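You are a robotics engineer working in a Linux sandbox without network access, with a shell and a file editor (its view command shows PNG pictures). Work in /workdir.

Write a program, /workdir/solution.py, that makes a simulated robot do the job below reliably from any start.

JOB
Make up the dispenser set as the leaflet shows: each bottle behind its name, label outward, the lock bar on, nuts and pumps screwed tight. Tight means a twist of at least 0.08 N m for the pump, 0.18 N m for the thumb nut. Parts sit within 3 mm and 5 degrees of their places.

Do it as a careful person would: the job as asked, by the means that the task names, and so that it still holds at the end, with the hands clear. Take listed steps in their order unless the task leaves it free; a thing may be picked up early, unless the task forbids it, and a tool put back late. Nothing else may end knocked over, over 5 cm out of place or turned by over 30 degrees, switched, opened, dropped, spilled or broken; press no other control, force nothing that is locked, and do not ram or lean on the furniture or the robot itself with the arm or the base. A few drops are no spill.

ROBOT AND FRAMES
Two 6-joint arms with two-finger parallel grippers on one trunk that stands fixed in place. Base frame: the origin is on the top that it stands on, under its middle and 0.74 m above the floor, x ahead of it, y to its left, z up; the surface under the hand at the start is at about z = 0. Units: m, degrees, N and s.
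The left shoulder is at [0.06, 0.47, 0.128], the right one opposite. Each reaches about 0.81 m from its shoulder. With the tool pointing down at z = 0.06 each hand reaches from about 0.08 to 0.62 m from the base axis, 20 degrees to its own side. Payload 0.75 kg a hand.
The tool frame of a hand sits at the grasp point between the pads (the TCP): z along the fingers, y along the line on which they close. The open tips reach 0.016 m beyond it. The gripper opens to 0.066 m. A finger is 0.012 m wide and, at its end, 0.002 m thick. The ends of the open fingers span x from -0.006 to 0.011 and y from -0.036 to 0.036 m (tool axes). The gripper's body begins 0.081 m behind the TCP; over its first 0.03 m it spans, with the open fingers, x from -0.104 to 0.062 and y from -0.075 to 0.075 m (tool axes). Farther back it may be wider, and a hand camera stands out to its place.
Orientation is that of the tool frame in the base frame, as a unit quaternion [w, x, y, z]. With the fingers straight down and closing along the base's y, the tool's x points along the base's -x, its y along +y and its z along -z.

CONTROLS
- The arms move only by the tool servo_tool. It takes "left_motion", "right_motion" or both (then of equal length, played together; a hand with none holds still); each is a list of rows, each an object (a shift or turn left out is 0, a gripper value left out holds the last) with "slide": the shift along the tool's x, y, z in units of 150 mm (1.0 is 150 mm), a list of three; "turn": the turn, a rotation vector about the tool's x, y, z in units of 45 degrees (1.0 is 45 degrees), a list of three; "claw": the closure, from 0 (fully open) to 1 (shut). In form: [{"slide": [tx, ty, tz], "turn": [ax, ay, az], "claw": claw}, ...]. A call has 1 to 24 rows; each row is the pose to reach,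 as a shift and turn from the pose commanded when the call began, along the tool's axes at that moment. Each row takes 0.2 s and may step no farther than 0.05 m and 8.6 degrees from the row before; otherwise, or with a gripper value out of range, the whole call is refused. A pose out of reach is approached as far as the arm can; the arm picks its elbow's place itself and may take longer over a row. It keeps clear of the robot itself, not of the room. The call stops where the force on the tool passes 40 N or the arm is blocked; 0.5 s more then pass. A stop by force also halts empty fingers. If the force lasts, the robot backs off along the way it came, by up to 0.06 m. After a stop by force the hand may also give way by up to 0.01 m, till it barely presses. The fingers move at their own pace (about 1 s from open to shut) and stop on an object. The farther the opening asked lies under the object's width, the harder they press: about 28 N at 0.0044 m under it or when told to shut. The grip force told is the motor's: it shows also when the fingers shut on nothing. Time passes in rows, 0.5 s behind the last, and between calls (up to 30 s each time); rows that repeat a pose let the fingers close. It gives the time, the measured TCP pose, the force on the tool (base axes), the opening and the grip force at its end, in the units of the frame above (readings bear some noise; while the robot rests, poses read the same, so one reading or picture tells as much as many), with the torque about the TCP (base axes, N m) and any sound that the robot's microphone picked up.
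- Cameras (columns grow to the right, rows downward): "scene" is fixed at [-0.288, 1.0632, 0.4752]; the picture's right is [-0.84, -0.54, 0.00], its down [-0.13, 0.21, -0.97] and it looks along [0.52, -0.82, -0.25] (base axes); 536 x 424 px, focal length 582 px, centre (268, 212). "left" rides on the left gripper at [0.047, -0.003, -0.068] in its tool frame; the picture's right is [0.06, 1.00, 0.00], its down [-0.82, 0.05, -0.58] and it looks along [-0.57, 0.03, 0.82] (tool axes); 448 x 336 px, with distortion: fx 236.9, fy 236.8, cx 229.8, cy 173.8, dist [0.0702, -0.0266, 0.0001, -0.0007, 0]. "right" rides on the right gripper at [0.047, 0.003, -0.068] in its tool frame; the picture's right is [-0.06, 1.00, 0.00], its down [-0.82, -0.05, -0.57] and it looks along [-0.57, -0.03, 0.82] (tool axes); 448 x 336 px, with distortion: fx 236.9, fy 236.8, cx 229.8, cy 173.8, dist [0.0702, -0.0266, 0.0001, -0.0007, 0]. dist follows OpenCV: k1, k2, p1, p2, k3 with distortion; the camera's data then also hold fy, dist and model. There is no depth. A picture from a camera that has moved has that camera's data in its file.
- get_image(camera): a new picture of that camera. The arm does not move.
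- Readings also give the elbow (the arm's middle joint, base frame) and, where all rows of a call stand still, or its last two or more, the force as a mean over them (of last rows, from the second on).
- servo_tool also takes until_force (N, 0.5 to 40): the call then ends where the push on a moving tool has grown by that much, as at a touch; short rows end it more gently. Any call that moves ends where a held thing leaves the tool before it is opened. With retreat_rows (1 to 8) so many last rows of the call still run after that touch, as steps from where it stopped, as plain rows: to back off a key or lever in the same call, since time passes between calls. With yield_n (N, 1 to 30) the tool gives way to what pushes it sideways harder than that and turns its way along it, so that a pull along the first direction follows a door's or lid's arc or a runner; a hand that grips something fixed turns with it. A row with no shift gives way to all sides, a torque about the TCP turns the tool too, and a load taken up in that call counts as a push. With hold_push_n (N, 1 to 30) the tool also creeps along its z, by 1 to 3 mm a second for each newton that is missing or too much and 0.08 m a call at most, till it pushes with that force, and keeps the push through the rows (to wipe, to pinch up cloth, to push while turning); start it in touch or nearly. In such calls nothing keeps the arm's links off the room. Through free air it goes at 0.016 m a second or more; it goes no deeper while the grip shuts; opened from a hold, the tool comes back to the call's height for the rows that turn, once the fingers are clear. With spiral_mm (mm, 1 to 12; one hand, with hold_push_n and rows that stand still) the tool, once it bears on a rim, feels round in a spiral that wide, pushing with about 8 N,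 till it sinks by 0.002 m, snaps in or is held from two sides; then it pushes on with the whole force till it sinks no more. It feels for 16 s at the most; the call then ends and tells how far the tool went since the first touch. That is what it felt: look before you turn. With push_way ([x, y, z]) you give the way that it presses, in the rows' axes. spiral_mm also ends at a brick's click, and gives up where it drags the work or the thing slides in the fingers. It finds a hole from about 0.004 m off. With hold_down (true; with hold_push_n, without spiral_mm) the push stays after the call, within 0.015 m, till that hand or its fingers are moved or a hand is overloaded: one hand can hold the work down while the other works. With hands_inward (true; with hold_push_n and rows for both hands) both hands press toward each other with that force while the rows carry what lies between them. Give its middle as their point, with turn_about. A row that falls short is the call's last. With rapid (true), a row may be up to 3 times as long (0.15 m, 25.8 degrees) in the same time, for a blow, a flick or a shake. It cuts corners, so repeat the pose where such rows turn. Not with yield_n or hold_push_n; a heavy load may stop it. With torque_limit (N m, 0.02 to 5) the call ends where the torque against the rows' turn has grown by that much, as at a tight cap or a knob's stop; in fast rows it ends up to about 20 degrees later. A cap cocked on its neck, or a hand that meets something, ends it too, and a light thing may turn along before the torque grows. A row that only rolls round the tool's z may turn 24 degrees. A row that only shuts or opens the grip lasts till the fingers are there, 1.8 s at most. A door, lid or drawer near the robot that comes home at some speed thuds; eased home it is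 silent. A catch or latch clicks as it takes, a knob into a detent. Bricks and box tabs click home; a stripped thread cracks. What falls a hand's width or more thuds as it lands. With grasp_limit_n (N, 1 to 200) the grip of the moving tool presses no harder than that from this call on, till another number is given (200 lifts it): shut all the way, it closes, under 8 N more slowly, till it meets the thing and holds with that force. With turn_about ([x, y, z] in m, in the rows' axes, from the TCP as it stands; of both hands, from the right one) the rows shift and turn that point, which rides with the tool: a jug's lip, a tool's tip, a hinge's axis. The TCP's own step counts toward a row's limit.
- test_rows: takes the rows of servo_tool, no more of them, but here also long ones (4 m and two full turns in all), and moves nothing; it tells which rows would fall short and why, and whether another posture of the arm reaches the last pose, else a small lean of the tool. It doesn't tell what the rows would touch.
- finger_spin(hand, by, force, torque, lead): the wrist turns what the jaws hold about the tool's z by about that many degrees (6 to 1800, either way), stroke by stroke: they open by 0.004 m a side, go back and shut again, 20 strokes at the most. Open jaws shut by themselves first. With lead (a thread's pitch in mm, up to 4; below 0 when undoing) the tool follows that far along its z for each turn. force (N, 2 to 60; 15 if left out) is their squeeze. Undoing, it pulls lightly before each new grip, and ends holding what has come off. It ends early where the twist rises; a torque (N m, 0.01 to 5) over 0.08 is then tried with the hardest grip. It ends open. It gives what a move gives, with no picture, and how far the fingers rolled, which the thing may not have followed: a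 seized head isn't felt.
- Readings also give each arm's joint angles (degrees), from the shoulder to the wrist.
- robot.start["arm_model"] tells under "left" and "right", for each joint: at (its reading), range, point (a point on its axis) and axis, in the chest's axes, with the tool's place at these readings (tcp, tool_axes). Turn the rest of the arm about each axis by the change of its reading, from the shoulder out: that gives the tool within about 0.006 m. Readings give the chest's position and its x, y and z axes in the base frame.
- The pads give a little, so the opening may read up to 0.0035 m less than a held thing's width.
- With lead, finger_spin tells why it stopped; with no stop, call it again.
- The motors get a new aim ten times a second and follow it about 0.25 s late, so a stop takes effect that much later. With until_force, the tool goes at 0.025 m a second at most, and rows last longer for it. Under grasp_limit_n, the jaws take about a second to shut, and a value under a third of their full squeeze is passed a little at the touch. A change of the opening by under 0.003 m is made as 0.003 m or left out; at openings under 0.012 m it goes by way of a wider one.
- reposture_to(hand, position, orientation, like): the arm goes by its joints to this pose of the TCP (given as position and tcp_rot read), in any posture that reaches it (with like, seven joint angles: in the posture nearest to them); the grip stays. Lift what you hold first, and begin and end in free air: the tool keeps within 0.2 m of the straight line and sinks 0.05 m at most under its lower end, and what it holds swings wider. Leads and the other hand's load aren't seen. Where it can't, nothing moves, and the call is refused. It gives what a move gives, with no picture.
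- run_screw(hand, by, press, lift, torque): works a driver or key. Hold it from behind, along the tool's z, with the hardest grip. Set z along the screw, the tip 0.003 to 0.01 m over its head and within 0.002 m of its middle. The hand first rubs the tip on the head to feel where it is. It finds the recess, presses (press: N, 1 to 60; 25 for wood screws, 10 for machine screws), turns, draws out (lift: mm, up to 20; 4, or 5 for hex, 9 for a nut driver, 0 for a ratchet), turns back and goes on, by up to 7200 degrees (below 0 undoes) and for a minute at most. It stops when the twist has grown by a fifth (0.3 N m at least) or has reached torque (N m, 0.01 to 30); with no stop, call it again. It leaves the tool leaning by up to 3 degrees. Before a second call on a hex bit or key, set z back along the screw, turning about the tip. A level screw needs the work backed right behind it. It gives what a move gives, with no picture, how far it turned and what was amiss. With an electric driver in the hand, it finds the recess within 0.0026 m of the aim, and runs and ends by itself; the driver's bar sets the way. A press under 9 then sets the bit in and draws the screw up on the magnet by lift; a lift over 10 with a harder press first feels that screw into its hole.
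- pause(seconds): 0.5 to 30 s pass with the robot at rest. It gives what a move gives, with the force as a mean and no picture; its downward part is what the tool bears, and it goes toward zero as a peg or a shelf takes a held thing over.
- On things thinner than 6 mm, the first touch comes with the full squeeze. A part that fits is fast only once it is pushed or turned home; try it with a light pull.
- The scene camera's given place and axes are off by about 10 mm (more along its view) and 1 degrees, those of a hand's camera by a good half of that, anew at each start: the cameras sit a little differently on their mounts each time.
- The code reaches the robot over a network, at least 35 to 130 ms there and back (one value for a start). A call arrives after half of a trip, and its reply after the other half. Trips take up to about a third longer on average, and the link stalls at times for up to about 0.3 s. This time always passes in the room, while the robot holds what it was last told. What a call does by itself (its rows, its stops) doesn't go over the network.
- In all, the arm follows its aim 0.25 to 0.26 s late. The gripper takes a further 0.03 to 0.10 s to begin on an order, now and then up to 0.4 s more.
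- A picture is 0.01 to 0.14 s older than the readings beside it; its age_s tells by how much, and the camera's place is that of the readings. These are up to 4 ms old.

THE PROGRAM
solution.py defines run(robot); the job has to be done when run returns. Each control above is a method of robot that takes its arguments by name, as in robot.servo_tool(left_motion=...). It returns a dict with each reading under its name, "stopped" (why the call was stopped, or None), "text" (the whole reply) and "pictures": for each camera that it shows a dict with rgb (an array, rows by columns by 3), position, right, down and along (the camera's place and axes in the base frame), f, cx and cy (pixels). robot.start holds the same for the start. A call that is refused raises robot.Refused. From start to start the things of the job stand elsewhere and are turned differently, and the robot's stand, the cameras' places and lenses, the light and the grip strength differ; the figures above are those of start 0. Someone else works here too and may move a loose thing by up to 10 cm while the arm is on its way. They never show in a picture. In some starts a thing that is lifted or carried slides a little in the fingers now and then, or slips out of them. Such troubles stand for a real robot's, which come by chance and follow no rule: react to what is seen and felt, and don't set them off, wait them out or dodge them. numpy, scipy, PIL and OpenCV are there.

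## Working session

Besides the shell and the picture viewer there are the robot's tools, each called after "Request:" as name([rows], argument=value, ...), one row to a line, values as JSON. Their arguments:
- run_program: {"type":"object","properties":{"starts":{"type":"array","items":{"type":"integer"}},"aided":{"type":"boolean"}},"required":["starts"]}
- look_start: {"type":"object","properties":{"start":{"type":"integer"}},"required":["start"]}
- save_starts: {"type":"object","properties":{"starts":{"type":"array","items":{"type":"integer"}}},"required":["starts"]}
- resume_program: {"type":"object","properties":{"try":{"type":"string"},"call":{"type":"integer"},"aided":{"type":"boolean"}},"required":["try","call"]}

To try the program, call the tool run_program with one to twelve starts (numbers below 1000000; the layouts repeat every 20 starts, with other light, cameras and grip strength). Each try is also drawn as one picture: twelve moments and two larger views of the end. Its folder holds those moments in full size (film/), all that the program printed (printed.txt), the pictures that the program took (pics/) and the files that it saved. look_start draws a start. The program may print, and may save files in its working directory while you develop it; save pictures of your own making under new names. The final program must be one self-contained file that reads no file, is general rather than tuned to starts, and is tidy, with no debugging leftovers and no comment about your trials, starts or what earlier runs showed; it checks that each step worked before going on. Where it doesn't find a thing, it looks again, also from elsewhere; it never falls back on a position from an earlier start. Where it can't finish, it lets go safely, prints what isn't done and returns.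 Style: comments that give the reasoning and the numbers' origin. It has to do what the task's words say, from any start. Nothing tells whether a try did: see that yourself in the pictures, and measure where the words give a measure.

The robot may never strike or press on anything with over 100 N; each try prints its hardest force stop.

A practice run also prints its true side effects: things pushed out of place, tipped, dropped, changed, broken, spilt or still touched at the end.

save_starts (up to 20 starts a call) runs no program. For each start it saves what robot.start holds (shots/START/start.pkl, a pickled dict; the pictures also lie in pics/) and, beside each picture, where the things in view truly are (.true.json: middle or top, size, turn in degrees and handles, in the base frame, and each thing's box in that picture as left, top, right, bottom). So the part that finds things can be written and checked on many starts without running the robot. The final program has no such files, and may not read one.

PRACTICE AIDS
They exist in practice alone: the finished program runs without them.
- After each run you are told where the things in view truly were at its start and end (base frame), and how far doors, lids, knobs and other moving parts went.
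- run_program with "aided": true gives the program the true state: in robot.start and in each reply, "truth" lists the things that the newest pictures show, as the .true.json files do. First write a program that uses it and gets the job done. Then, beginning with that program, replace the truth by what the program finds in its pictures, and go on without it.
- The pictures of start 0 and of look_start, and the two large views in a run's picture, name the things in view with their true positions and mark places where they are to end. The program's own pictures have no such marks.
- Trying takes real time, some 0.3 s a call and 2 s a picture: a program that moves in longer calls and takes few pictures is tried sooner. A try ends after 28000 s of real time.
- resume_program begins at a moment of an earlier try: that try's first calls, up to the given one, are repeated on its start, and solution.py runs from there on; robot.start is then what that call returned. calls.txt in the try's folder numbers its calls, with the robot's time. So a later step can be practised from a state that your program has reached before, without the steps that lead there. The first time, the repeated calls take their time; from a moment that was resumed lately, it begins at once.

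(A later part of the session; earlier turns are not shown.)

```bash
cd /workdir; for s in 243 244 241 242; do ls runs/058_start$s/pics/*.png | tail -6 | tr '\n' ' '; echo; done; tail -12 runs/058_start243/calls.txt | cut -c1-200; cat tmp/vm.py | head -30; cat tmp/eq.py | head -40
```

```text
runs/058_start243/pics/778_right.png runs/058_start243/pics/788_right.png runs/058_start243/pics/798_right.png runs/058_start243/pics/811_right.png runs/058_start243/pics/821_right.png runs/058_start243/pics/830_right.png 
runs/058_start244/pics/735_right.png runs/058_start244/pics/746_right.png runs/058_start244/pics/755_right.png runs/058_start244/pics/764_right.png runs/058_start244/pics/777_right.png runs/058_start244/pics/783_right.png 
runs/058_start241/pics/947_right.png runs/058_start241/pics/955_right.png runs/058_start241/pics/964_right.png runs/058_start241/pics/975_right.png runs/058_start241/pics/983_right.png runs/058_start241/pics/995_right.png 
runs/058_start242/pics/761_right.png runs/058_start242/pics/772_right.png runs/058_start242/pics/785_right.png runs/058_start242/pics/800_right.png runs/058_start242/pics/813_right.png runs/058_start242/pics/820_right.png 
768 1305.2 s servo_tool
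769 1306.2 s servo_tool
770 1306.3 s get_image
771 1307.8 s reposture_to
772 1308.8 s servo_tool
773 1309.6 s servo_tool
774 1310.8 s servo_tool
775 1312.2 s servo_tool
776 1313.6 s servo_tool
777 1314.6 s servo_tool
778 1316.2 s servo_tool
779 1319.4 s servo_tool
"""vm.py DIR cols scale [calls... | a-b]"""
import sys,glob,cv2,numpy as np,os
d=sys.argv[1]; fs=sorted(glob.glob(d+'/v*.jpg')); n=lambda f:int(os.path.basename(f)[1:-4])
if len(sys.argv)>4:
    sel=[]
    for a in sys.argv[4:]:
        lo,hi=(a.split('-')*2)[:2]; sel+=[f for f in fs if int(lo)<=n(f)<=int(hi)]
    fs=sel
cols=int(sys.argv[2]); s=float(sys.argv[3])
ims=[cv2.resize(cv2.imread(f),(int(448*s),int(336*s)),interpolation=cv2.INTER_AREA) for f in fs]
while len(ims)%cols: ims.append(ims[0]*0)
cv2.imwrite('/workdir/tmp/m.png',np.vstack([np.hstack(ims[i:i+cols]) for i in range(0,len(ims),cols)]))
"""eq.py RUN [src]: replays src against the run's replies and compares the calls' arguments"""
import sys,os,json,numpy as np
sys.path.insert(0,'/workdir'); import replay
d='/workdir/runs/'+sys.argv[1]; src=sys.argv[2] if len(sys.argv)>2 else '/workdir/solution.py'
def flat(k):
    if isinstance(k,dict): return [x for a in sorted(k) for x in flat(k[a])]
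    if isinstance(k,(list,tuple)): return [x for a in k for x in flat(a)]
    return [] if isinstance(k,str) else [float(k)]
worst=[0,0]
class F(replay.Fake):
    def __getattr__(s,name):
        inner=replay.Fake.__getattr__(s,name)
        def call(**k):
            if s.i+1<len(s.R):
                a,b=flat(k),flat(s.R[s.i+1][1])
                e=np.abs(np.subtract(a,b)).max(initial=0) if len(a)==len(b) else 99
                if e>worst[0]: worst[:]=e,s.i+1
            return inner(**k)
        return call
os.makedirs('/workdir/tmp/eq'+sys.argv[1],exist_ok=True); os.chdir('/workdir/tmp/eq'+sys.argv[1])
g={'__name__':'sol'}; exec(compile(open(src).read(),src,'exec'),g); f=F(d)
try: g['run'](f)
except replay.Done: pass
print(sys.argv[1],'calls',f.i,'of',len(f.R)-1,'worst',worst)
```

```bash
cd /workdir; sed -n 1700,2493p solution.py | head -420
```

```text
# ---------------------------------------------------------------- taking and carrying

GLIMPSE = 0.35      # from close by the stand is half in shadow, and a true fit may be rated this low


def grip_at(x, z, heading):
    """A hand's pose, in a part's frame, with the point between its pads at x, 0, z."""
    return hand_pose((x, 0, z), heading) @ pose(-PADS)


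class Handling(Searching):
    """Taking parts, watching them in the hand, and fitting them into their places."""

    def room(self, thing, at, grip):
        """How much room the open hand has on its way to this grip, with the thing at a pose."""
        T, kind = at @ grip, thing.kind
        tips = TIPS * (1, kind.opening / 2 / MM, 1)
        # The tips may come down flush with the thing's foot; the body has to pass a tray's rim.
        gap = min(carry(T, tips)[:, 2].min() - carry(at, kind.shape.skin)[:, 2].min() + 4 * MM,
                  carry(T, CORNERS)[:, 2].min() - 15 * MM,
                  hand_clearance(carry(inverse(grip), kind.skin), kind.opening) + 4 * MM)
        if gap < 0:
            return -1.0
        others = carry(inverse(T), self.obstacles(thing))
        return min(gap, *(hand_clearance(others + (0, 0, way), kind.opening) for way in (0, 0.04, 0.08)))

    def reaches(self, arm, T):
        """Whether the arm gets to T from above, with 6 degrees of roll in hand for corrections."""
        way_in = T @ pose((0, 0, -0.08))
        rolled = [T @ pose(turn=(0, 0, turn * DEG)) for turn in (-6, 6)]
        needed = *rolled, arm.eased(way_in), arm.eased(raised(way_in, 0.24))
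        return all(arm.solve(P) is not None for P in needed)

    def grasp(self, arm, thing):
        """Shut the fingers; the pads' give makes them read up to 3.5 mm less than the width."""
        arm.set_fingers(0)
        if not -4.5 * MM < arm.opening - thing.kind.width < 2 * MM:
            raise Trouble(f"the fingers missed the {thing.name}")

    def pick(self, arm, thing, grip, height, refuges):
        """Take the thing with the hand at grip in its frame, looking twice on the way in, and
        lift it. If a step fails, it is to be put down at one of refuges; with none, where it lay."""
        def short_by(way):
            return arm.eased(thing.pose @ grip @ pose((0, 0, -way)))

        slanting = lean_of(short_by(0)) > 10 * DEG
        above = short_by(0.08) if slanting else arm.eased(raised(short_by(0), self.ceiling(arm)))
        self.travel(arm, above, thing.kind.opening)
        for way in (0.03, 0):
            thing.loosen(spread_of(1.5, 1))     # what counts here is its place from this hand
            if not self.track(arm.view(), thing, 0.35):
                raise Trouble(f"the {thing.name} is no longer where it was seen")
            arm.go(short_by(way), pace=0.02)
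        lying = thing.pose
        if not thing.touched:
            thing.home, thing.touched = lying, True
        # Small parts are aimed at more finely, as they have to go onto a thread.
        arm.settle(short_by(0), (1.2 if thing.kind.width < 0.04 else 2) * MM)
        self.grasp(arm, thing)
        # The fingers centre the thing between them.
        at = thing.seen_from(arm.hand)
        at[1, 3] -= carry(at @ grip, PINCH)[1]
        thing.put(arm.hand, at, 0)
        arm.held, arm.grasp, arm.refuges = thing, arm.opening, list(refuges) or [lying]
        self.allow_slide(arm, (1.5, 0.5, 1.5), (4, 6, 4) if slanting else (1.5, 1.5, 2))
        # Unless it lies on its side, it may stand in a hole, and is drawn out along its axis.
        way = lying[:3, 2] if tilt_of(lying) < 45 * DEG else UP
        lifts = [arm.eased(shifted(arm.pose, h * way), carry(at, (0, 0, -h))) for h in (height / 2, height)]
        arm.go(*lifts, pace=0.012)
        self.check_hold(arm)

    def set_down(self, arm, at):
        """Put the held thing down at a pose, let go, and draw the hand back."""
        thing = arm.held

        def over(height):
            T = shifted(at, height * UP) @ inverse(thing.at)
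            return arm.eased(T, carry(thing.at, thing.kind.middle))

        self.travel(arm, over(0.03))
        self.check_hold(arm)
        arm.settle(over(0.012), 3 * MM)
        arm.go(over(-4 * MM), pace=0.003)
        self.open_hand(arm, None, thing.kind.opening)
        thing.put(None, at, spread_of((4, 4, 1), 4))

    def put_away(self, arm):
        """Free the hand. Each time this fails, the next of the refuges has its turn."""
        arm.refuges.append(arm.refuges.pop(0))
        self.set_down(arm, arm.refuges[-1])

    def open_hand(self, arm, parent, opening):
        """Let go of the held thing, which from now on rides with another frame."""
        arm.relax()
        arm.set_fingers(opening)
        arm.held.attach(parent, spread_of((2, 2, 3), 2))
        arm.held = None
        self.withdraw(arm)

    def withdraw(self, arm):
        """Go up over everything; an open hand first backs out along its fingers."""
        out = arm.pose @ pose((0, 0, 0 if arm.held or lean_of(arm.pose) < 10 * DEG else -0.06))
        arm.go(arm.aloft(out, 0), arm.aloft(out, self.ceiling(arm)), pace=0.02)

    def allow_slide(self, arm, shift, turn):
        """The held thing may have moved by so much (mm, degrees; tool axes) between the pads."""
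        back = adjoint(inverse(arm.held.at) @ pose(PADS + mm(0, 0, 14)))
        arm.held.loosen(back @ spread_of(shift, turn) @ back.T)

    def check_hold(self, arm):
        """A picture, from which is learnt how the thing sits in the hand by now."""
        thing, view = arm.held, arm.view()
        if arm.opening < arm.grasp - 4 * MM:
            raise Trouble(f"the {thing.name} has slipped out of the fingers")
        self.allow_slide(arm, (0.2, 0.1, 0.3), 0.2)
        fit, steady = self.refit(view, thing), self.belief.cov.copy()
        self.allow_slide(arm, (3, 0.3, 4), (0.7, 6, 1.5))
        slid = self.refit(view, thing)
        if slid.rating > fit.rating + 0.04:
            fit = slid
        else:
            self.belief.cov = steady
        self.track(view, thing, 0.35, fit)
        return view

    def hand_for(self, arm, goal, height=0.0, pivot=(0, 0, 0)):
        """The hand's pose that puts what it holds so high over a pose on the stand. If the
        hand has to lean for its reach, it does so about a pivot on the thing."""
        T = self.stand.pose @ shifted(goal, height * UP) @ inverse(arm.held.at)
        return arm.eased(T, carry(arm.held.at, pivot))

    def watch(self, arm):
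        """Put the other hand where its camera sees the stand and the work from the side."""
        other = self.other(arm)
        across = wrap(yaw_of(self.stand.pose), np.pi) - other.sign * 90 * DEG
        for T in self.vantages(other, carry(self.stand.pose, (0, 0, 0.1)), across, 0.3, 35 * DEG):
            return self.cross(other, T)

    def measure(self, arm):
        """Look, with the other hand too if it is watching, and tell how far the held thing's
        feet are from their places (stand axes)."""
        thing, other = arm.held, self.other(arm)
        arm.hand.loosen(spread_of(0.7, 0.2))    # in touch, the arm bends more than it reads
        seen = self.track_stand(self.check_hold(arm), GLIMPSE)
        if not seen and other.parked:
            self.watch(arm)
        if not other.parked:
            view = other.view()
            for hull in finger_hulls(arm.opening):
                view.cover(carry(arm.hand.seen_from(other.camera), hull))
            seen |= self.track_stand(view)
            self.track(view, thing)
        if not seen:
            raise Trouble("the stand is no longer where it was seen")
        return self.astray(thing)

    def astray(self, thing):
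        """How far the thing's feet are from their places (stand axes)."""
        off = carry(thing.seen_from(self.stand), thing.kind.feet) - carry(thing.goal, thing.kind.feet)
        return off

    def bring(self, arm, height):
        """Carry the held thing to this height over its place."""
        self.travel(arm, self.hand_for(arm, arm.held.goal, height))
        self.watch(arm)
        self.measure(arm)

    def enter(self, arm, hover, rim, bevel, radii, twist=0.0):
        """Get the held thing past a rim that lies so far over its place. It will not slide
        on the flat, but off a bevel it does when stirred. So it is set down, and lifted
        again with a better aim unless it has landed within the bevel's width."""
        thing = arm.held
        # On touching, the soft arm splays outward by about 1 mm.
        splay = unit((self.stand.pose @ thing.goal)[:2, 3] - arm.joints.shoulder[:2])
        allowance = -1 * MM * splay @ self.stand.pose[:2, :3]
        for _ in range(10):
            aim = shifted(thing.goal, allowance * (1, 1, 0))
            arm.go(self.hand_for(arm, aim, hover + 4 * MM), pace=0.008)
            self.measure(arm)
            arm.settle(self.hand_for(arm, aim, hover), 1 * MM, carry(thing.at, thing.kind.feet), 5)
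            arm.go(self.hand_for(arm, aim, rim - 5 * MM), pace=0.002)
            off = landing = self.measure(arm)
            if off[:, 2].max() > rim - 5 * MM and np.abs(off[:, :2]).max() < bevel:
                arm.stir(radii, 6 * MM, twist)
                off = self.measure(arm)
            if off[:, 2].max() < rim - 5 * MM and np.abs(off[:, :2]).max() < 4 * MM:
                return
            allowance = np.clip(allowance - 0.6 * landing.mean(0), -4 * MM, 4 * MM)
        raise Trouble(f"the {thing.name} does not go in")

    def seat(self, arm):
        """Lower what has entered to its place; stirring frees it where it binds. Whether
        it is right down shows best once the hand is off it."""
        arm.go(self.hand_for(arm, arm.held.goal, -2 * MM), pace=0.004)
        for _ in range(3):
            if self.measure(arm)[:, 2].max() < 2.5 * MM:
                break
            arm.stir((3 * MM, 2 * MM), 4 * MM)

    def release(self, arm, opening):
        """Let go of what stands on the stand by now, go straight up, and look at it."""
        thing = arm.held
        self.open_hand(arm, self.stand, opening)
        arm.hand.loosen(WANDER)
        self.stand.loosen(NUDGE)
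        seen = False
        for view in (self.other(arm).view(), arm.view()):
            seen |= self.track_stand(view) and self.track(view, thing)
        if not seen or not self.sits(thing):
            raise Trouble(f"the {thing.name} does not sit in its place")

    def sits(self, thing):
        """Whether a bottle or the bar is in its place; pockets and studs leave it under 1 mm of play."""
        turned = six(inverse(thing.goal) @ thing.seen_from(self.stand))[3:]
        return (np.abs(self.astray(thing)) < mm(4, 4, 3)).all() and length(turned) < 6 * DEG


# ---------------------------------------------------------------- fallen parts
# A part on its side is taken with the hand slanting one way, and stood up with the
# hand slanting the other way. One that is upside down is first laid on its side.

class Salvage(Handling):
    """Taking a part in the usual way if that can be done, and else first standing it up."""

    def __init__(self, robot):
        super().__init__(robot)
        self.dice = np.random.default_rng(0)

    def slanting_grips(self, thing):
        """The ways to take a part as it lies, best first: arm, grip, and its lean on the part."""
        kind, found = thing.kind, []
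        sides = {BOTTLE: HEADINGS[::6], BAR: HEADINGS[::12]}.get(kind, HEADINGS)
        places = BAR_GRIPS if kind is BAR else [0]
        for x, side, lean in itertools.product(places, sides, range(-175, 180, 10)):
            grip = hand_pose((x, 0, kind.waist), side, lean * DEG) @ pose(-PINCH)
            T = thing.pose @ grip
            if lean_of(T) < 56 * DEG and abs(T[2, 1]) < 0.5:
                room = self.room(thing, thing.pose, grip)
                # Level fingers and a small lean on the part are best. A little chance
                # makes a second try go differently from a failed one.
                merit = min(room / MM, 8) - 6 * abs(T[2, 1]) - 0.05 * abs(lean) + self.dice.random()
                found += [(merit - 2 * arm.overreach(T), arm, grip, lean * DEG)
                          for arm in self.arms if room > -2 * MM and self.reaches(arm, T)]
        return [way[1:] for way in sorted(found, key=lambda way: -way[0])]

    def free_spots(self, thing):
        """Places to leave a part at, each with the room round it: where it came from, and
        the roomiest ones on the bare top in the left arm's reach."""
        others = self.obstacles(thing)

        def room(spot, points):
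            return np.linalg.norm(points[:, :2] - spot[:2], axis=1).min(initial=1.0)

        spots = [np.array([x, y, 0]) for x in np.arange(0.14, 0.47, 0.04)
                 for y in np.arange(0.02, 0.19, 0.02)]
        spots = [(spot, min(room(spot, others), room(spot, self.trays) + 5 * MM)) for spot in spots
                 if self.left.overreach(hand_pose(spot + 0.1 * UP, 0)) < -0.02]
        spots = sorted(spots, key=lambda spot: -min(spot[1], room(spot[0], others) / 2))[:12:2]
        if thing.kind is PUMP or thing.home is None:
            return spots
        return [(thing.home[:3, 3], room(thing.home[:3, 3], others))] + spots

    def placings(self, thing, grip, lean, standing, spots):
        """Poses in which a part so held may be left, standing or on its side."""
        if thing.kind is BAR:
            if standing and thing.home is not None:
                yield from (thing.home @ pose(turn=yaw * UP) for yaw in (0, np.pi))
            return
        if thing.kind is PUMP and standing:
            neck = self.stand.pose @ shifted(thing.goal, NECK_RIM * UP)
            yield from (neck @ pose(turn=yaw * UP) for yaw in HEADINGS if abs(lean) < 66 * DEG)
            return
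        lean -= 0 if standing else np.sign(lean) * 90 * DEG
        # A nut rights itself from 35 degrees, so it may be let go before it is quite round.
        shorts = (0, 10, 20) if thing.kind is NUT else (0,)
        leans = [lean - np.sign(lean) * short * DEG for short in shorts]
        for lean, (spot, room), heading in itertools.product(leans, spots, HEADINGS[::2]):
            at = hand_pose((0, 0, 0), heading, lean) @ inverse(grip)
            skin = carry(at, thing.kind.skin[::3])
            middle = (skin.min(0) + skin.max(0)) / 2
            # Laid across the arm's line, it can be taken again from either end.
            across = abs(np.sin(heading - self.outward(self.left, spot))) > 0.7
            fits = np.linalg.norm((skin - middle)[:, :2], axis=1).max() + 8 * MM < room
            if abs(lean) < 60 * DEG and fits and (standing or across):
                yield shifted(at, spot - np.r_[middle[:2], skin[:, 2].min()])

    def salvage(self, thing):
        """Move a part that cannot be taken as usual, if possible to stand where it can."""
        ways, spots = self.slanting_grips(thing), self.free_spots(thing)
        for standing, (arm, grip, lean) in itertools.product((True, False), ways):
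            for at in self.placings(thing, grip, lean, standing, spots):
                # The thing will not lie in the hand just as planned, so some reach is kept spare.
                if (arm.overreach(at @ grip) < -0.01 and self.room(thing, at, grip) > 3 * MM
                        and self.reaches(arm, at @ grip)):
                    self.pick(arm, thing, grip, 0.03, [at, thing.pose])
                    return self.put_away(arm)
        raise Trouble(f"there is no way to take the {thing.name}")

    def serves(self, arm, thing, grip):
        """Whether the arm can take the thing with this grip and also bring it to its goal."""
        here, there = thing.pose @ grip, self.stand.pose @ thing.goal @ grip
        return (lean_of(here) < 35 * DEG and self.room(thing, thing.pose, grip) > 2 * MM
                and self.reaches(arm, here) and self.reaches(arm, arm.eased(there)))

    def take(self, thing, arms, grips, height=0.03, refuges=()):
        """Lift the thing with the first arm and grip that serve, and tell which arm that is."""
        for arm, grip in itertools.product(arms, grips):
            if self.serves(arm, thing, grip):
                self.pick(arm, thing, grip, height, refuges)
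                return arm
        self.salvage(thing)
        raise Trouble(f"the {thing.name} had to be moved first")


# ---------------------------------------------------------------- names and bottles

# Points on a name's plate (stand's frame), and in lines across a bottle's label.
NAME_PLATE = np.array(list(itertools.product(range(-24, 25, 3), (-40,), (14, 17, 20, 23, 26)))) * MM
LABEL = np.array([[(x, -24, z) for x in range(-13, 14, 2)] for z in range(42, 76)]) * MM
LETTERS = 0.12      # a line of letters is darker than the paper by over this share


class BottleWork(Salvage):
    """Putting each bottle behind its name, label outward."""

    def read_names(self):
        """Find the side that bears the names. Each name's plate has its bottle's colour."""
        stand = self.stand
        for lean, arm in itertools.product((25, 35, 15), self.arms):
            view = self.look_at(arm, stand.middle, -arm.sign * 90 * DEG, 0.25, lean * DEG)
            if view is None or not self.track_stand(view):
                continue
            if arm.camera.seen_from(stand)[1, 3] > 0:
                stand.turn(np.pi)
            # The top's glow tints this face, so the plates are compared with the wood
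            # beside them: green is about 0.15 less red, orange 0.25 more.
            at = stand.seen_from(arm.camera)
            *plates, wood = [view.redness(carry(at, NAME_PLATE + (x, 0, 0)))
                             for x in (-PITCH, 0, PITCH, 0.11)]
            green, orange = np.argmin(plates), np.argmax(plates)
            if plates[green] < wood - 0.06 and plates[orange] > wood + 0.08:
                for bottle, k in zip(self.bottles, (green, 3 - green - orange, orange)):
                    bottle.goal = pose(((k - 1) * PITCH, 0, POCKET_FLOOR))
                return
        raise Trouble("the names on the stand were not found")

    def lettering(self, view, bottle):
        """For each face in sight, by its turn from the front: how much darker the line
        of the name (0.058 m up) is than the blank lines over and under it."""
        at, screens, found = bottle.seen_from(view.arm.camera), Group(self.screens(bottle)), {}
        eye = inverse(at)[:3, 3]
        for turn in np.arange(4) * np.pi / 2:
            face = upright(0, 0, 0, turn)
            points = carry(face, LABEL)
            pixels, shown = view.in_view(carry(at, points))
            shown &= ~screens.hides(eye, points.reshape(-1, 3)).reshape(shown.shape)
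            columns = shown.all(0)
            slant = -unit(eye - points.mean((0, 1))) @ face[:3, 1]
            if slant < 0.12 or columns.mean() < 0.5:
                continue
            lines = cv2.remap(view.tones[..., 0].copy(), pixels.astype(np.float32), None, cv2.INTER_LINEAR)
            lines = np.convolve(lines[:, columns].mean(1), np.ones(3) / 3, "valid")
            darker = max(1 - lines[k] / min(lines[:k].max(), lines[k:].max()) for k in range(10, 22))
            if darker > LETTERS or slant > 0.3:     # at a glance, letters may blur away
                found[turn] = darker
        return found

    def find_label(self, bottle):
        """By how much the label is turned from the bottle's front. The faces are looked at one
        by one, till it is seen or three are blank; the first is the one nearest to the arm."""
        faces, turns = {}, np.arange(4) * np.pi / 2
        facing = yaw_of(bottle.pose) + np.pi / 2       # the heading from which its front is seen
        if bottle.parent is None:
            turns = sorted(turns, key=lambda turn: abs(wrap(facing + turn - np.pi / 8)))
        for turn, lean in itertools.product(turns, (8, 25)):
            if turn in faces:
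                continue
            view = self.peer(bottle.middle, facing + turn, 0.26, lean * DEG)
            if view is not None and self.track(view, bottle, 0.4):
                faces.update(self.lettering(view, bottle))
            if max(faces.values(), default=0) > LETTERS:
                return max(faces, key=faces.get)
        if len(faces) == 3:
            return next(turn for turn in turns if turn not in faces)
        raise Trouble(f"the label of the {bottle.name} was not found")

    def set_bottle(self, bottle):
        """Put the bottle into its pocket, and see that it is down and shows its label."""
        self.locate(self.left, bottle, self.bottles)
        if tilt_of(bottle.pose) < 35 * DEG:
            bottle.turn(self.find_label(bottle))
        if not self.sits(bottle):
            # The tips go 0.018 m under the shoulder, no more, so as to fit between two bottles.
            # Looking across the stand, the camera sees it on both sides of the bottle.
            grips = [grip_at(0, BOTTLE_SHOULDER - 2 * MM, h * DEG) for h in (90, -90, 0, 180)]
            arm = self.take(bottle, self.arms, grips)
            self.bring(arm, 0.06)
            self.enter(arm, 28 * MM, DECK - POCKET_FLOOR, 2.2 * MM, (6 * MM, 3 * MM))
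            self.seat(arm)
            self.release(arm, 55 * MM)
            if self.find_label(bottle) != 0:
                raise Trouble(f"the label of the {bottle.name} does not face outward")
        self.join(bottle)


# ---------------------------------------------------------------- the lock bar

class BarWork(BottleWork):
    """Laying the lock bar over necks and studs."""

    def set_bar(self):
        bar = self.bar
        bar.goal = pose((0, 0, BAR_SEAT))
        self.locate(self.right, bar, [self.rack, bar, *self.pumps])
        if abs(wrap(yaw_of(bar.pose) - yaw_of(self.stand.pose))) > 90 * DEG:    # its ends are alike
            bar.turn(np.pi)
        if not self.sits(bar):
            # The tips end flush with its underside, where they will come between two bottles.
            grips = [grip_at(x, 16 * MM, h * DEG) for x in BAR_GRIPS for h in (0, 180)]
            grips.sort(key=lambda g: (-min(self.clearance(bar.pose @ g, BAR.opening, bar), 8 * MM),
```

```bash
cd /workdir; sed -n 2120,2493p solution.py
```

```text
                                      (bar.pose @ g)[0, 0] > 0))
            arm = self.take(bar, self.arms[::-1], grips)
            self.bring(arm, 0.05)
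            # The necks stand 0.027 m over its seat and guide it to the studs.
            self.enter(arm, 34 * MM, STUD_TIP - BAR_SEAT, 4 * MM, (3 * MM, 2 * MM), 1 * DEG)
            self.seat(arm)
            self.release(arm, BAR.opening)
        self.join(bar)


# ---------------------------------------------------------------- nuts and pumps

class Thread:
    """How a part screws on (mm). It rests at rim over its place when it misses the
    thread's end, and at start when it has dropped onto the thread."""

    def __init__(self, lead, start, rim, tight):
        self.lead, self.start, self.rim = mm(lead, start, rim)
        self.tight = tight                          # N m, as the task asks
        self.turn = 2 * np.pi * start / lead        # from start to tight


THREADS = {NUT: Thread(lead=1, start=6, rim=12, tight=0.18),
           PUMP: Thread(lead=4, start=8, rim=NECK_RIM / MM, tight=0.08)}
PUMP_SEAT = 120.5 * MM  # the collar's foot when it is tight, over the stand's foot
PUMP_TOP = 39.5 * MM    # the head's top, over the collar's foot
# Grips on the roll's axis. A nut carried by its upper 8 mm stays upright when it is
# pushed from below; turning is done with the tips 5 mm over the part's foot.
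CARRY_GRIP = mm(0, 0, 26)
TURN_GRIP = mm(0, 0, 21)
TWIST_NOISE = 0.06      # N m; three times the scatter of the torque readings
SLIDING = 0.145         # N m; about what a weak grip passes on while its pads slide


class ScrewWork(BarWork):
    """Putting nuts and pumps on their threads, and screwing them tight."""

    def hang_on(self, arm):
        """Drop the held part onto its thread, and let go. There is under 1 mm of play, less
        than the arm can aim, so the part is set on the rim and feels its way round."""
        thing, thread = arm.held, THREADS[arm.held.kind]
        for _ in range(4):
            arm.go(self.hand_for(arm, thing.goal, thread.rim + 20 * MM), pace=0.005)
            arm.settle(self.hand_for(arm, thing.goal, thread.rim + 20 * MM), 3 * MM, height=4 * MM)
            self.measure(arm)
            arm.settle(self.hand_for(arm, thing.goal, thread.rim + 8 * MM), 1 * MM, [thing.at[:3, 3]], 5)
            arm.go(self.hand_for(arm, thing.goal, thread.rim), pace=0.002)
            if length(self.measure(arm)[0, :2]) < 3.5 * MM:
                # A harder push than 2 N would tip the part between the fingertips.
                arm.call("servo_tool", **{arm.side + "_motion": [{}] * 4}, hold_push_n=2, spiral_mm=3)
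                self.measure(arm)       # a part that has tipped takes two looks to follow
                off = self.measure(arm)[0]
                dropped = off[2] < (thread.start + thread.rim) / 2
                if dropped and length(off[:2]) < 4.5 * MM and tilt_of(thing.pose) < 12 * DEG:
                    arm.relax()
                    arm.set_fingers(thing.kind.opening)
                    arm.held, thing.turned = None, 0.0
                    return self.on_thread(thing, yaw_of(thing.pose))
            arm.relax()
            arm.go(shifted(arm.pose, 0.025 * UP), pace=0.003)
            self.measure(arm)
            if tilt_of(DOWN @ thing.at) > 6 * DEG:
                break
        raise Trouble(f"the {thing.name} does not go onto its thread")

    def on_thread(self, thing, yaw):
        """Note the part as upright, with this yaw, and as high as its turns put it."""
        thread = THREADS[thing.kind]
        to_go = thread.start * max(0, 1 - thing.turned / thread.turn)
        height = (self.stand.pose @ thing.goal)[2, 3] + to_go
        at = inverse(self.stand.pose) @ upright(*thing.pose[:2, 3], height, yaw)
        thing.put(self.stand, at, spread_of(1, (0.5, 0.5, 3)))

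    def rise_over(self, arm, pump):
        """Lift the open fingers clear of the nozzle, which they would turn back with them."""
        T = arm.eased(raised(arm.pose, pump.pose[2, 3] + PUMP_TOP + 0.03))     # the tips 0.014 m over it
        arm.go(T, pace=0.012)
        arm.settle(T, 8 * MM, height=5 * MM)

    def turn_back(self, arm, thing, low):
        """Turn the open hand back about the part, as far as the angle low allows."""
        if thing.kind is NUT:
            return arm.roll(low - arm.rolled)
        # The nozzle has to lie between the fingers, one way or the other.
        heading = heading_of(-arm.pose[:3, 0])
        turn = low + (arm.rolled + heading - heading_of(thing.pose[:3, 1]) - low) % np.pi - arm.rolled
        self.rise_over(arm, thing)
        arm.roll(turn)
        arm.go(hand_pose(thing.pose[:3, 3] + TURN_GRIP + 5 * MM * UP, heading - turn), pace=0.008)

    def centre_on(self, arm, thing, point=(0, 0, 0)):
        """Centre this point of the hand on the part by eye, and shut the fingers."""
        thing.loosen(spread_of((2, 2, 1), 0))   # what counts here is its place from the hand
        self.track(arm.view(), thing, 0.4)
        T = hand_pose(thing.pose[:3, 3] + TURN_GRIP, heading_of(-arm.pose[:3, 0])) @ pose(-np.array(point))
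        arm.settle(T, 1.2 * MM, tries=5, height=2 * MM)
        arm.slacken()
        self.grasp(arm, thing)

    def turn_on(self, arm, thing, angle, pace, **options):
        """Turn the gripped part. The hand goes down with the thread, or it would draw a bottle up.
        Tells the twist beyond the joint's friction at the end, and whether the turn was stopped."""
        before = arm.rolled
        reply = arm.roll(angle, pace, THREADS[thing.kind].lead * angle / (2 * np.pi), **options)
        thing.turned += arm.rolled - before
        self.on_thread(thing, yaw_of(thing.pose) - (arm.rolled - before))
        return reply[arm.side + "_wrist_torque"][2] - np.median(arm.idle), reply["stopped"]

    def stroke(self, arm, thing, high):
        """Turn up to the angle high, and tell whether the twist rose on the way. A stop comes
        a row or two late, so the last 60 degrees go slowly."""
        thread = THREADS[thing.kind]
        while high - arm.rolled > 15 * DEG:
            fast = thread.turn - 60 * DEG - thing.turned
            angle, pace = (fast, 12 * DEG) if fast > 15 * DEG else (65 * DEG, 3 * DEG)
            angle = min(angle, high - arm.rolled)
            twist, stopped = self.turn_on(arm, thing, angle, pace, torque_limit=0.07)
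            if stopped or twist > TWIST_NOISE:
                return True
            arm.idle.append(twist + np.median(arm.idle))
        return False

    def tighten(self, arm, thing):
        """Turn on in steps of 3 degrees, and tell the highest twist. It goes on to twice what
        is asked, or till the pads have slid for 9 degrees: sliding, they roll off the part."""
        tight, twists = THREADS[thing.kind].tight, [0.0]
        self.centre_on(arm, thing, PADS)
        while len(twists) < 12 and max(twists) < 2 * tight and sum(np.array(twists) > SLIDING) < 4:
            twists.append(self.turn_on(arm, thing, 3 * DEG, 3 * DEG)[0])
        arm.set_fingers(thing.kind.opening)
        return max(twists)

    def screw(self, arm, thing):
        """Run the part down its thread stroke by stroke, and tighten it."""
        thread, peaks = THREADS[thing.kind], []
        low, high = arm.roll_range()
        high -= 35 * DEG        # kept in hand for tightening
        for _ in range(40):
            if thing.turned > 1.5 * thread.turn or len(peaks) == 6:
                break
            self.turn_back(arm, thing, low)
            self.centre_on(arm, thing)
            risen = self.stroke(arm, thing, high)
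            self.stand.loosen(NUDGE)
            if risen and thing.turned < 0.75 * thread.turn:     # too soon: it may have jammed askew
                self.turn_on(arm, thing, max(low - arm.rolled, -thing.turned - 45 * DEG), 12 * DEG)
                thing.turned, risen = max(0, thing.turned), False
                peaks.append(0)
            arm.set_fingers(thing.kind.opening)
            if risen:
                peaks.append(self.tighten(arm, thing))
                # A twist that is only just enough has to be read in three grips.
                if peaks[-1] > thread.tight + TWIST_NOISE or sum(np.array(peaks) > thread.tight) == 3:
                    thing.goal = upright(*thing.goal[:3, 3], yaw_of(thing.at))
                    self.join(thing)
                    return self.withdraw(arm)
        if not 0 < thing.turned <= 1.5 * thread.turn:       # it is not on its thread
            thing.turned = None
        raise Trouble(f"the {thing.name} does not get tight")

    def return_to(self, thing):
        """Come back to a part that is already on its thread, with the hand that is nearer to it."""
        arm = min(self.arms, key=lambda arm: arm.overreach(hand_pose(thing.pose[:3, 3] + TURN_GRIP, 0)))
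        heading = self.outward(arm, thing.middle)
        if thing.kind is PUMP:
            heading += wrap(heading_of(thing.pose[:3, 1]) - heading, np.pi)
        T = hand_pose(thing.pose[:3, 3] + TURN_GRIP, heading)
        self.travel(arm, arm.eased(raised(T, self.ceiling(arm))), thing.kind.opening)
        view = arm.view()
        if not self.track_stand(view, GLIMPSE) or not self.track(view, thing, 0.4):
            if thing.turned < np.pi:        # so far it could still come off
                thing.turned = None
            raise Trouble(f"the {thing.name} is no longer where it was seen")
        arm.go(hand_pose(thing.pose[:3, 3] + TURN_GRIP + 5 * MM * UP, heading), pace=0.008)
        return arm

    def set_nut(self, nut, end):
        """Screw a nut onto the stud at this end, or go on with one that is already on it."""
        arm = self.left
        if nut.turned is None:
            nut.goal = pose((end, 0, BAR_SEAT + BAR_THICKNESS))
            self.locate(arm, nut, self.nuts)
            outward = self.outward(arm, nut.middle) - yaw_of(nut.pose)
            grips = [hand_pose(CARRY_GRIP, outward + turn) for turn in sorted(wrap(HEADINGS), key=abs)]
            self.take(nut, [arm], grips)
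            # It is put on with the camera looking across the stand, which then shows on both sides.
            across = wrap(yaw_of(self.stand.pose), np.pi) - 90 * DEG - yaw_of(self.stand.pose)
            nut.goal = upright(*nut.goal[:3, 3], across - heading_of(-nut.at[0, :3]))
            self.travel(arm, self.hand_for(arm, nut.goal, 0.04))
            self.measure(arm)
            self.hang_on(arm)
        else:
            arm = self.return_to(nut)
        self.screw(arm, nut)

    def find_nozzle(self, view, pump):
        """Turn the pump's frame to where the picture shows all three edges of its nozzle.
        Those score over 0.8; the nozzle's shadow, or its mirror image in the bar, under 0.7."""
        def clearness(at):
            edges = [view.visible_edges(edge, at, 1.5)[1:] for edge in NOZZLE]
            if any(len(pixels) < 3 for pixels, _, _ in edges):
                return 0.0
            return np.prod([view.steps(*edge, 2)[1].max(1).mean() for edge in edges])

        turns, now = np.arange(0, 360, 4) * DEG, pump.seen_from(view.arm.camera)
        scores = np.array([clearness(now @ upright(0, 0, 0, turn)) for turn in turns])
        best = turns[scores.argmax()]
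        rival = scores[np.abs(wrap(turns - best)) > 20 * DEG].max()
        if scores.max() < max(0.75, 1.15 * rival):
            return False
        pump.turn(best)
        pump.loosen(spread_of(0, (0, 0, 4)))
        return True

    def aim_nozzle(self, pump):
        """Look straight down on a standing pump, which shows where its nozzle points."""
        for heading in (0, 90, -60):
            view = self.peer(carry(pump.pose, mm(0, 0, 30)), heading * DEG, 0.14, -10 * DEG)
            if view is None:
                continue
            if pump.turned is not None:
                self.track_stand(view, GLIMPSE)
                self.on_thread(pump, yaw_of(pump.pose))
            pump.loosen(spread_of((3, 3, 4), (0.5, 0.5, 3)))
            if self.track(view, pump, 0.4) and self.find_nozzle(view, pump):
                self.track(view, pump)
                return
        raise Trouble("it cannot be seen where a pump's nozzle points")

    def feed_tube(self, arm, goal):
        """Lower the held pump's tube through the neck, whose bore leaves it 5 mm of play."""
        pump = arm.held

        def at(height):     # of the collar over the neck
            return self.hand_for(arm, goal, NECK_RIM + height, (0, 0, -min(height, TUBE)))

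        self.travel(arm, at(TUBE + 0.02))
        if tilt_of(DOWN @ pump.at) > 10 * DEG:      # the collar may then hide the tube from this hand
            self.watch(arm)
        for _ in range(4):
            self.measure(arm)
            arm.settle(at(TUBE + 0.011), 1.5 * MM, [carry(pump.at, (0, 0, -TUBE))])
            self.measure(arm)
            off = carry(pump.seen_from(self.stand), (0, 0, -TUBE)) - goal[:3, 3]
            if length(off[:2]) < 2.5 * MM:
                return arm.go(at(TUBE), at(0.06), at(0.04), pace=0.005)
        raise Trouble("the pump's tube cannot be brought over the neck")

    def set_down(self, arm, at):
        """A pump cannot stand on the top, but it can be left in its bottle's neck."""
        pump = arm.held
        if pump.kind is not PUMP or length(at[:3, 3] - carry(self.stand.pose, pump.goal[:3, 3])) > 0.05:
            return super().set_down(arm, at)
        goal = upright(*pump.goal[:3, 3], yaw_of(at) - yaw_of(self.stand.pose))
        self.feed_tube(arm, goal)
        self.measure(arm)
        arm.go(self.hand_for(arm, goal, NECK_RIM), pace=0.004)
        if (np.abs(self.measure(arm)[0]) > mm(8, 8, 22)).any():
            raise Trouble("the pump's tube has missed the neck")
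        self.open_hand(arm, None, PUMP.opening)

    def set_pump(self, pump, bottle):
        """Screw a pump onto this bottle, or go on with one that is already on it."""
        arm = self.right
        if pump.turned is None:
            # Its thread has two whole turns, so put on facing front it ends about as in the leaflet.
            pump.goal = pose((bottle.goal[0, 3], 0, PUMP_SEAT))
            self.locate(arm, pump, [self.rack, *self.pumps])
            if tilt_of(pump.pose) < 20 * DEG:
                self.aim_nozzle(pump)
            in_neck = (np.abs(self.astray(pump)[0]) < mm(10, 10, 25)).all()
            grips = [hand_pose(TURN_GRIP, h * DEG) for h in (90, -90)]
            grips.sort(key=lambda grip: (self.stand.pose @ pump.goal @ grip)[1, 0])
            for yaw in (0, 20, -20):    # the wrist's roll may end just short of facing front
                pump.goal = upright(*pump.goal[:3, 3], yaw * DEG)
                if any(self.serves(arm, pump, grip) for grip in grips):
                    break
            self.take(pump, [arm], grips, 0.02 if in_neck else TUBE + 0.01, [self.stand.pose @ pump.goal])
            if not in_neck:
                self.feed_tube(arm, pump.goal)
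            self.hang_on(arm)
        else:
            self.aim_nozzle(pump)
            arm = self.return_to(pump)
        self.screw(arm, pump)


# ---------------------------------------------------------------- the job

class Job(ScrewWork):
    """The steps in their order, and what is done when one of them fails."""

    def raise_hands(self):
        """Note what has been lost, let go of what is fixed, and go up."""
        for arm in self.arms:
            if arm.held or arm.squeeze > 5:
                arm.relax()
            if arm.held and arm.opening < arm.grasp - 4 * MM:
                arm.held.attach(None, 0)
                arm.held.known, arm.held = False, None
            if arm.squeeze > 5 and not arm.held:
                arm.set_fingers(min(GAPE, arm.opening + 14 * MM))
            if arm.pose[2, 3] < self.ceiling(arm) - 0.015:
                self.withdraw(arm)

    def recover(self):
        """After a trouble: see where the stand is by now, and get both hands free."""
        self.raise_hands()
        if self.stand.known:
            self.survey_stand(self.right if self.left.held else self.left, self.stand.middle, 1)
        for arm in self.arms:
            if arm.held:
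                self.put_away(arm)
        # The hands can lean to make up for 0.01 m of reach. Under the bar, the posts cannot be taken.
        begun = self.bottles[0].goal is not None
        if begun and not self.bar.placed and self.spare_reach(self.stand.pose) < -0.01:
            self.bring_stand()

    def persist(self, step, *details):
        """Do a step, and try it again as long as that may help."""
        for attempt in range(10):
            try:
                if attempt:
                    self.recover()
                return step(*details)
            except Trouble as trouble:
                problem = trouble
        raise problem

    def place_stand(self):
        """Both hands look at the stand from three sides, which also gives their joints' zeros."""
        for arm in self.arms:
            self.survey_stand(arm, self.stand.middle if self.stand.known else MIDDLE, 3)
        self.bring_stand()

    def stand_back(self):
        """End with both hands empty and clear of the set."""
        self.raise_hands()
        for arm in self.arms:
            if arm.held:
                self.put_away(arm)
            if not arm.parked:
                self.park(arm)

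    def steps(self):
        """The leaflet's steps in their order: what each is about, its method, and the arguments."""
        for arm in self.arms:
            yield f"finding the {arm.side} camera", self.calibrate, arm
        yield "bringing the stand within reach", self.place_stand
        yield "reading the names", self.read_names
        for bottle in self.bottles:
            yield f"the {bottle.name}", self.set_bottle, bottle
        yield "the lock bar", self.set_bar
        for nut, end, which in zip(self.nuts, (-POST, POST), ("first", "second")):
            yield f"the {which} thumb nut", self.set_nut, nut, end
        for pump, bottle in zip(self.pumps, self.bottles):
            yield f"the pump of the {bottle.name}", self.set_pump, pump, bottle


def run(robot):
    """Do the steps as far as they can be done, and clear the hands in any case."""
    job = Job(robot)
    steps = list(job.steps())
    try:
        while steps:
            job.persist(*steps[0][1:])
            steps.pop(0)
        print("The dispenser set is made up.")
    except Trouble as trouble:
        print(f"Gave up, as {trouble}. Not done: {', '.join(step[0] for step in steps)}.")
    try:
        job.persist(job.stand_back)
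    except Trouble as trouble:
        print(f"The hands are not clear, as {trouble}.")
```

```bash
cd /workdir; python3 - <<'E'
import glob,cv2,numpy as np,os
rows=[]
for s in (243,244,242,241):
    fs=sorted(glob.glob(f'runs/058_start{s}/pics/*.png'),key=lambda f:int(os.path.basename(f).split('_')[0]))
    print(s,len(fs),[os.path.basename(f) for f in fs[-4:]])
    ims=[cv2.resize(cv2.imread(f),(448,336)) for f in fs[-3:]]
    for im,f in zip(ims,fs[-3:]): cv2.putText(im,f'{s} {os.path.basename(f)}',(5,20),0,0.6,(0,255,255),2)
    rows.append(np.hstack(ims))
cv2.imwrite('tmp/m.png',np.vstack(rows))
E
```

```text
243 189 ['798_right.png', '811_right.png', '821_right.png', '830_right.png']
244 173 ['755_right.png', '764_right.png', '777_right.png', '783_right.png']
242 186 ['785_right.png', '800_right.png', '813_right.png', '820_right.png']
241 206 ['1183_right.png', '1194_right.png', '1205_right.png', '1211_right.png']
```

View /workdir/tmp/m.png

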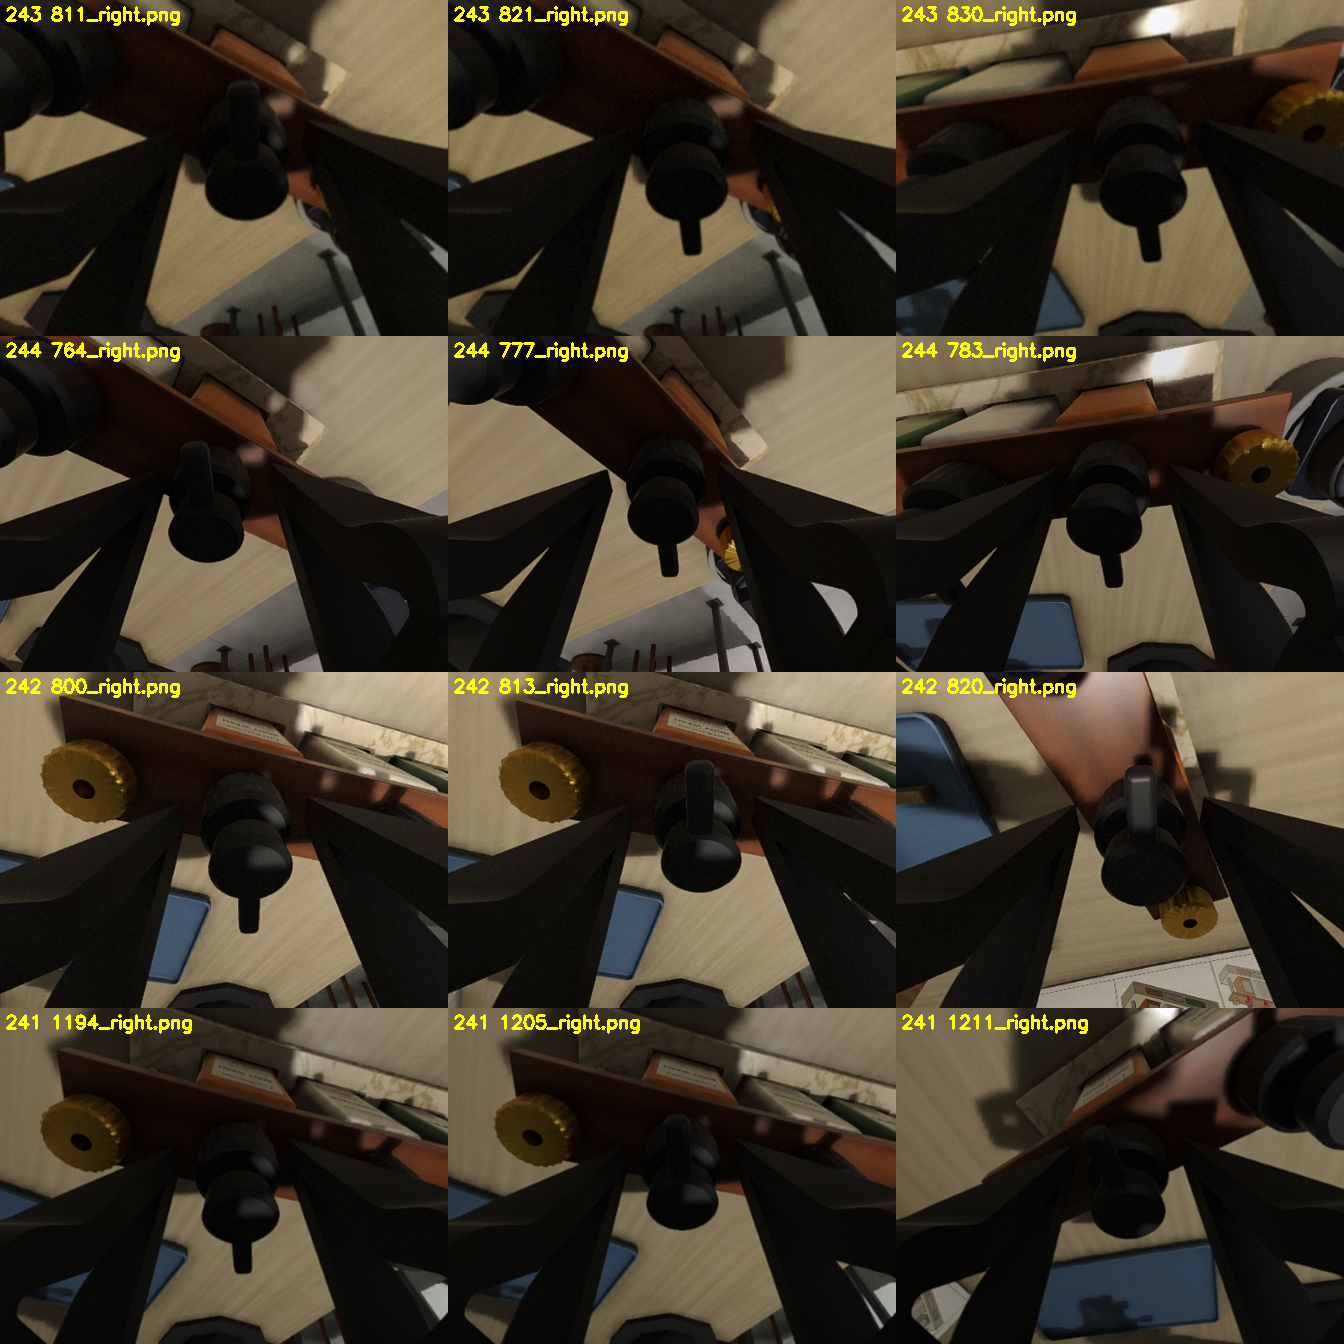

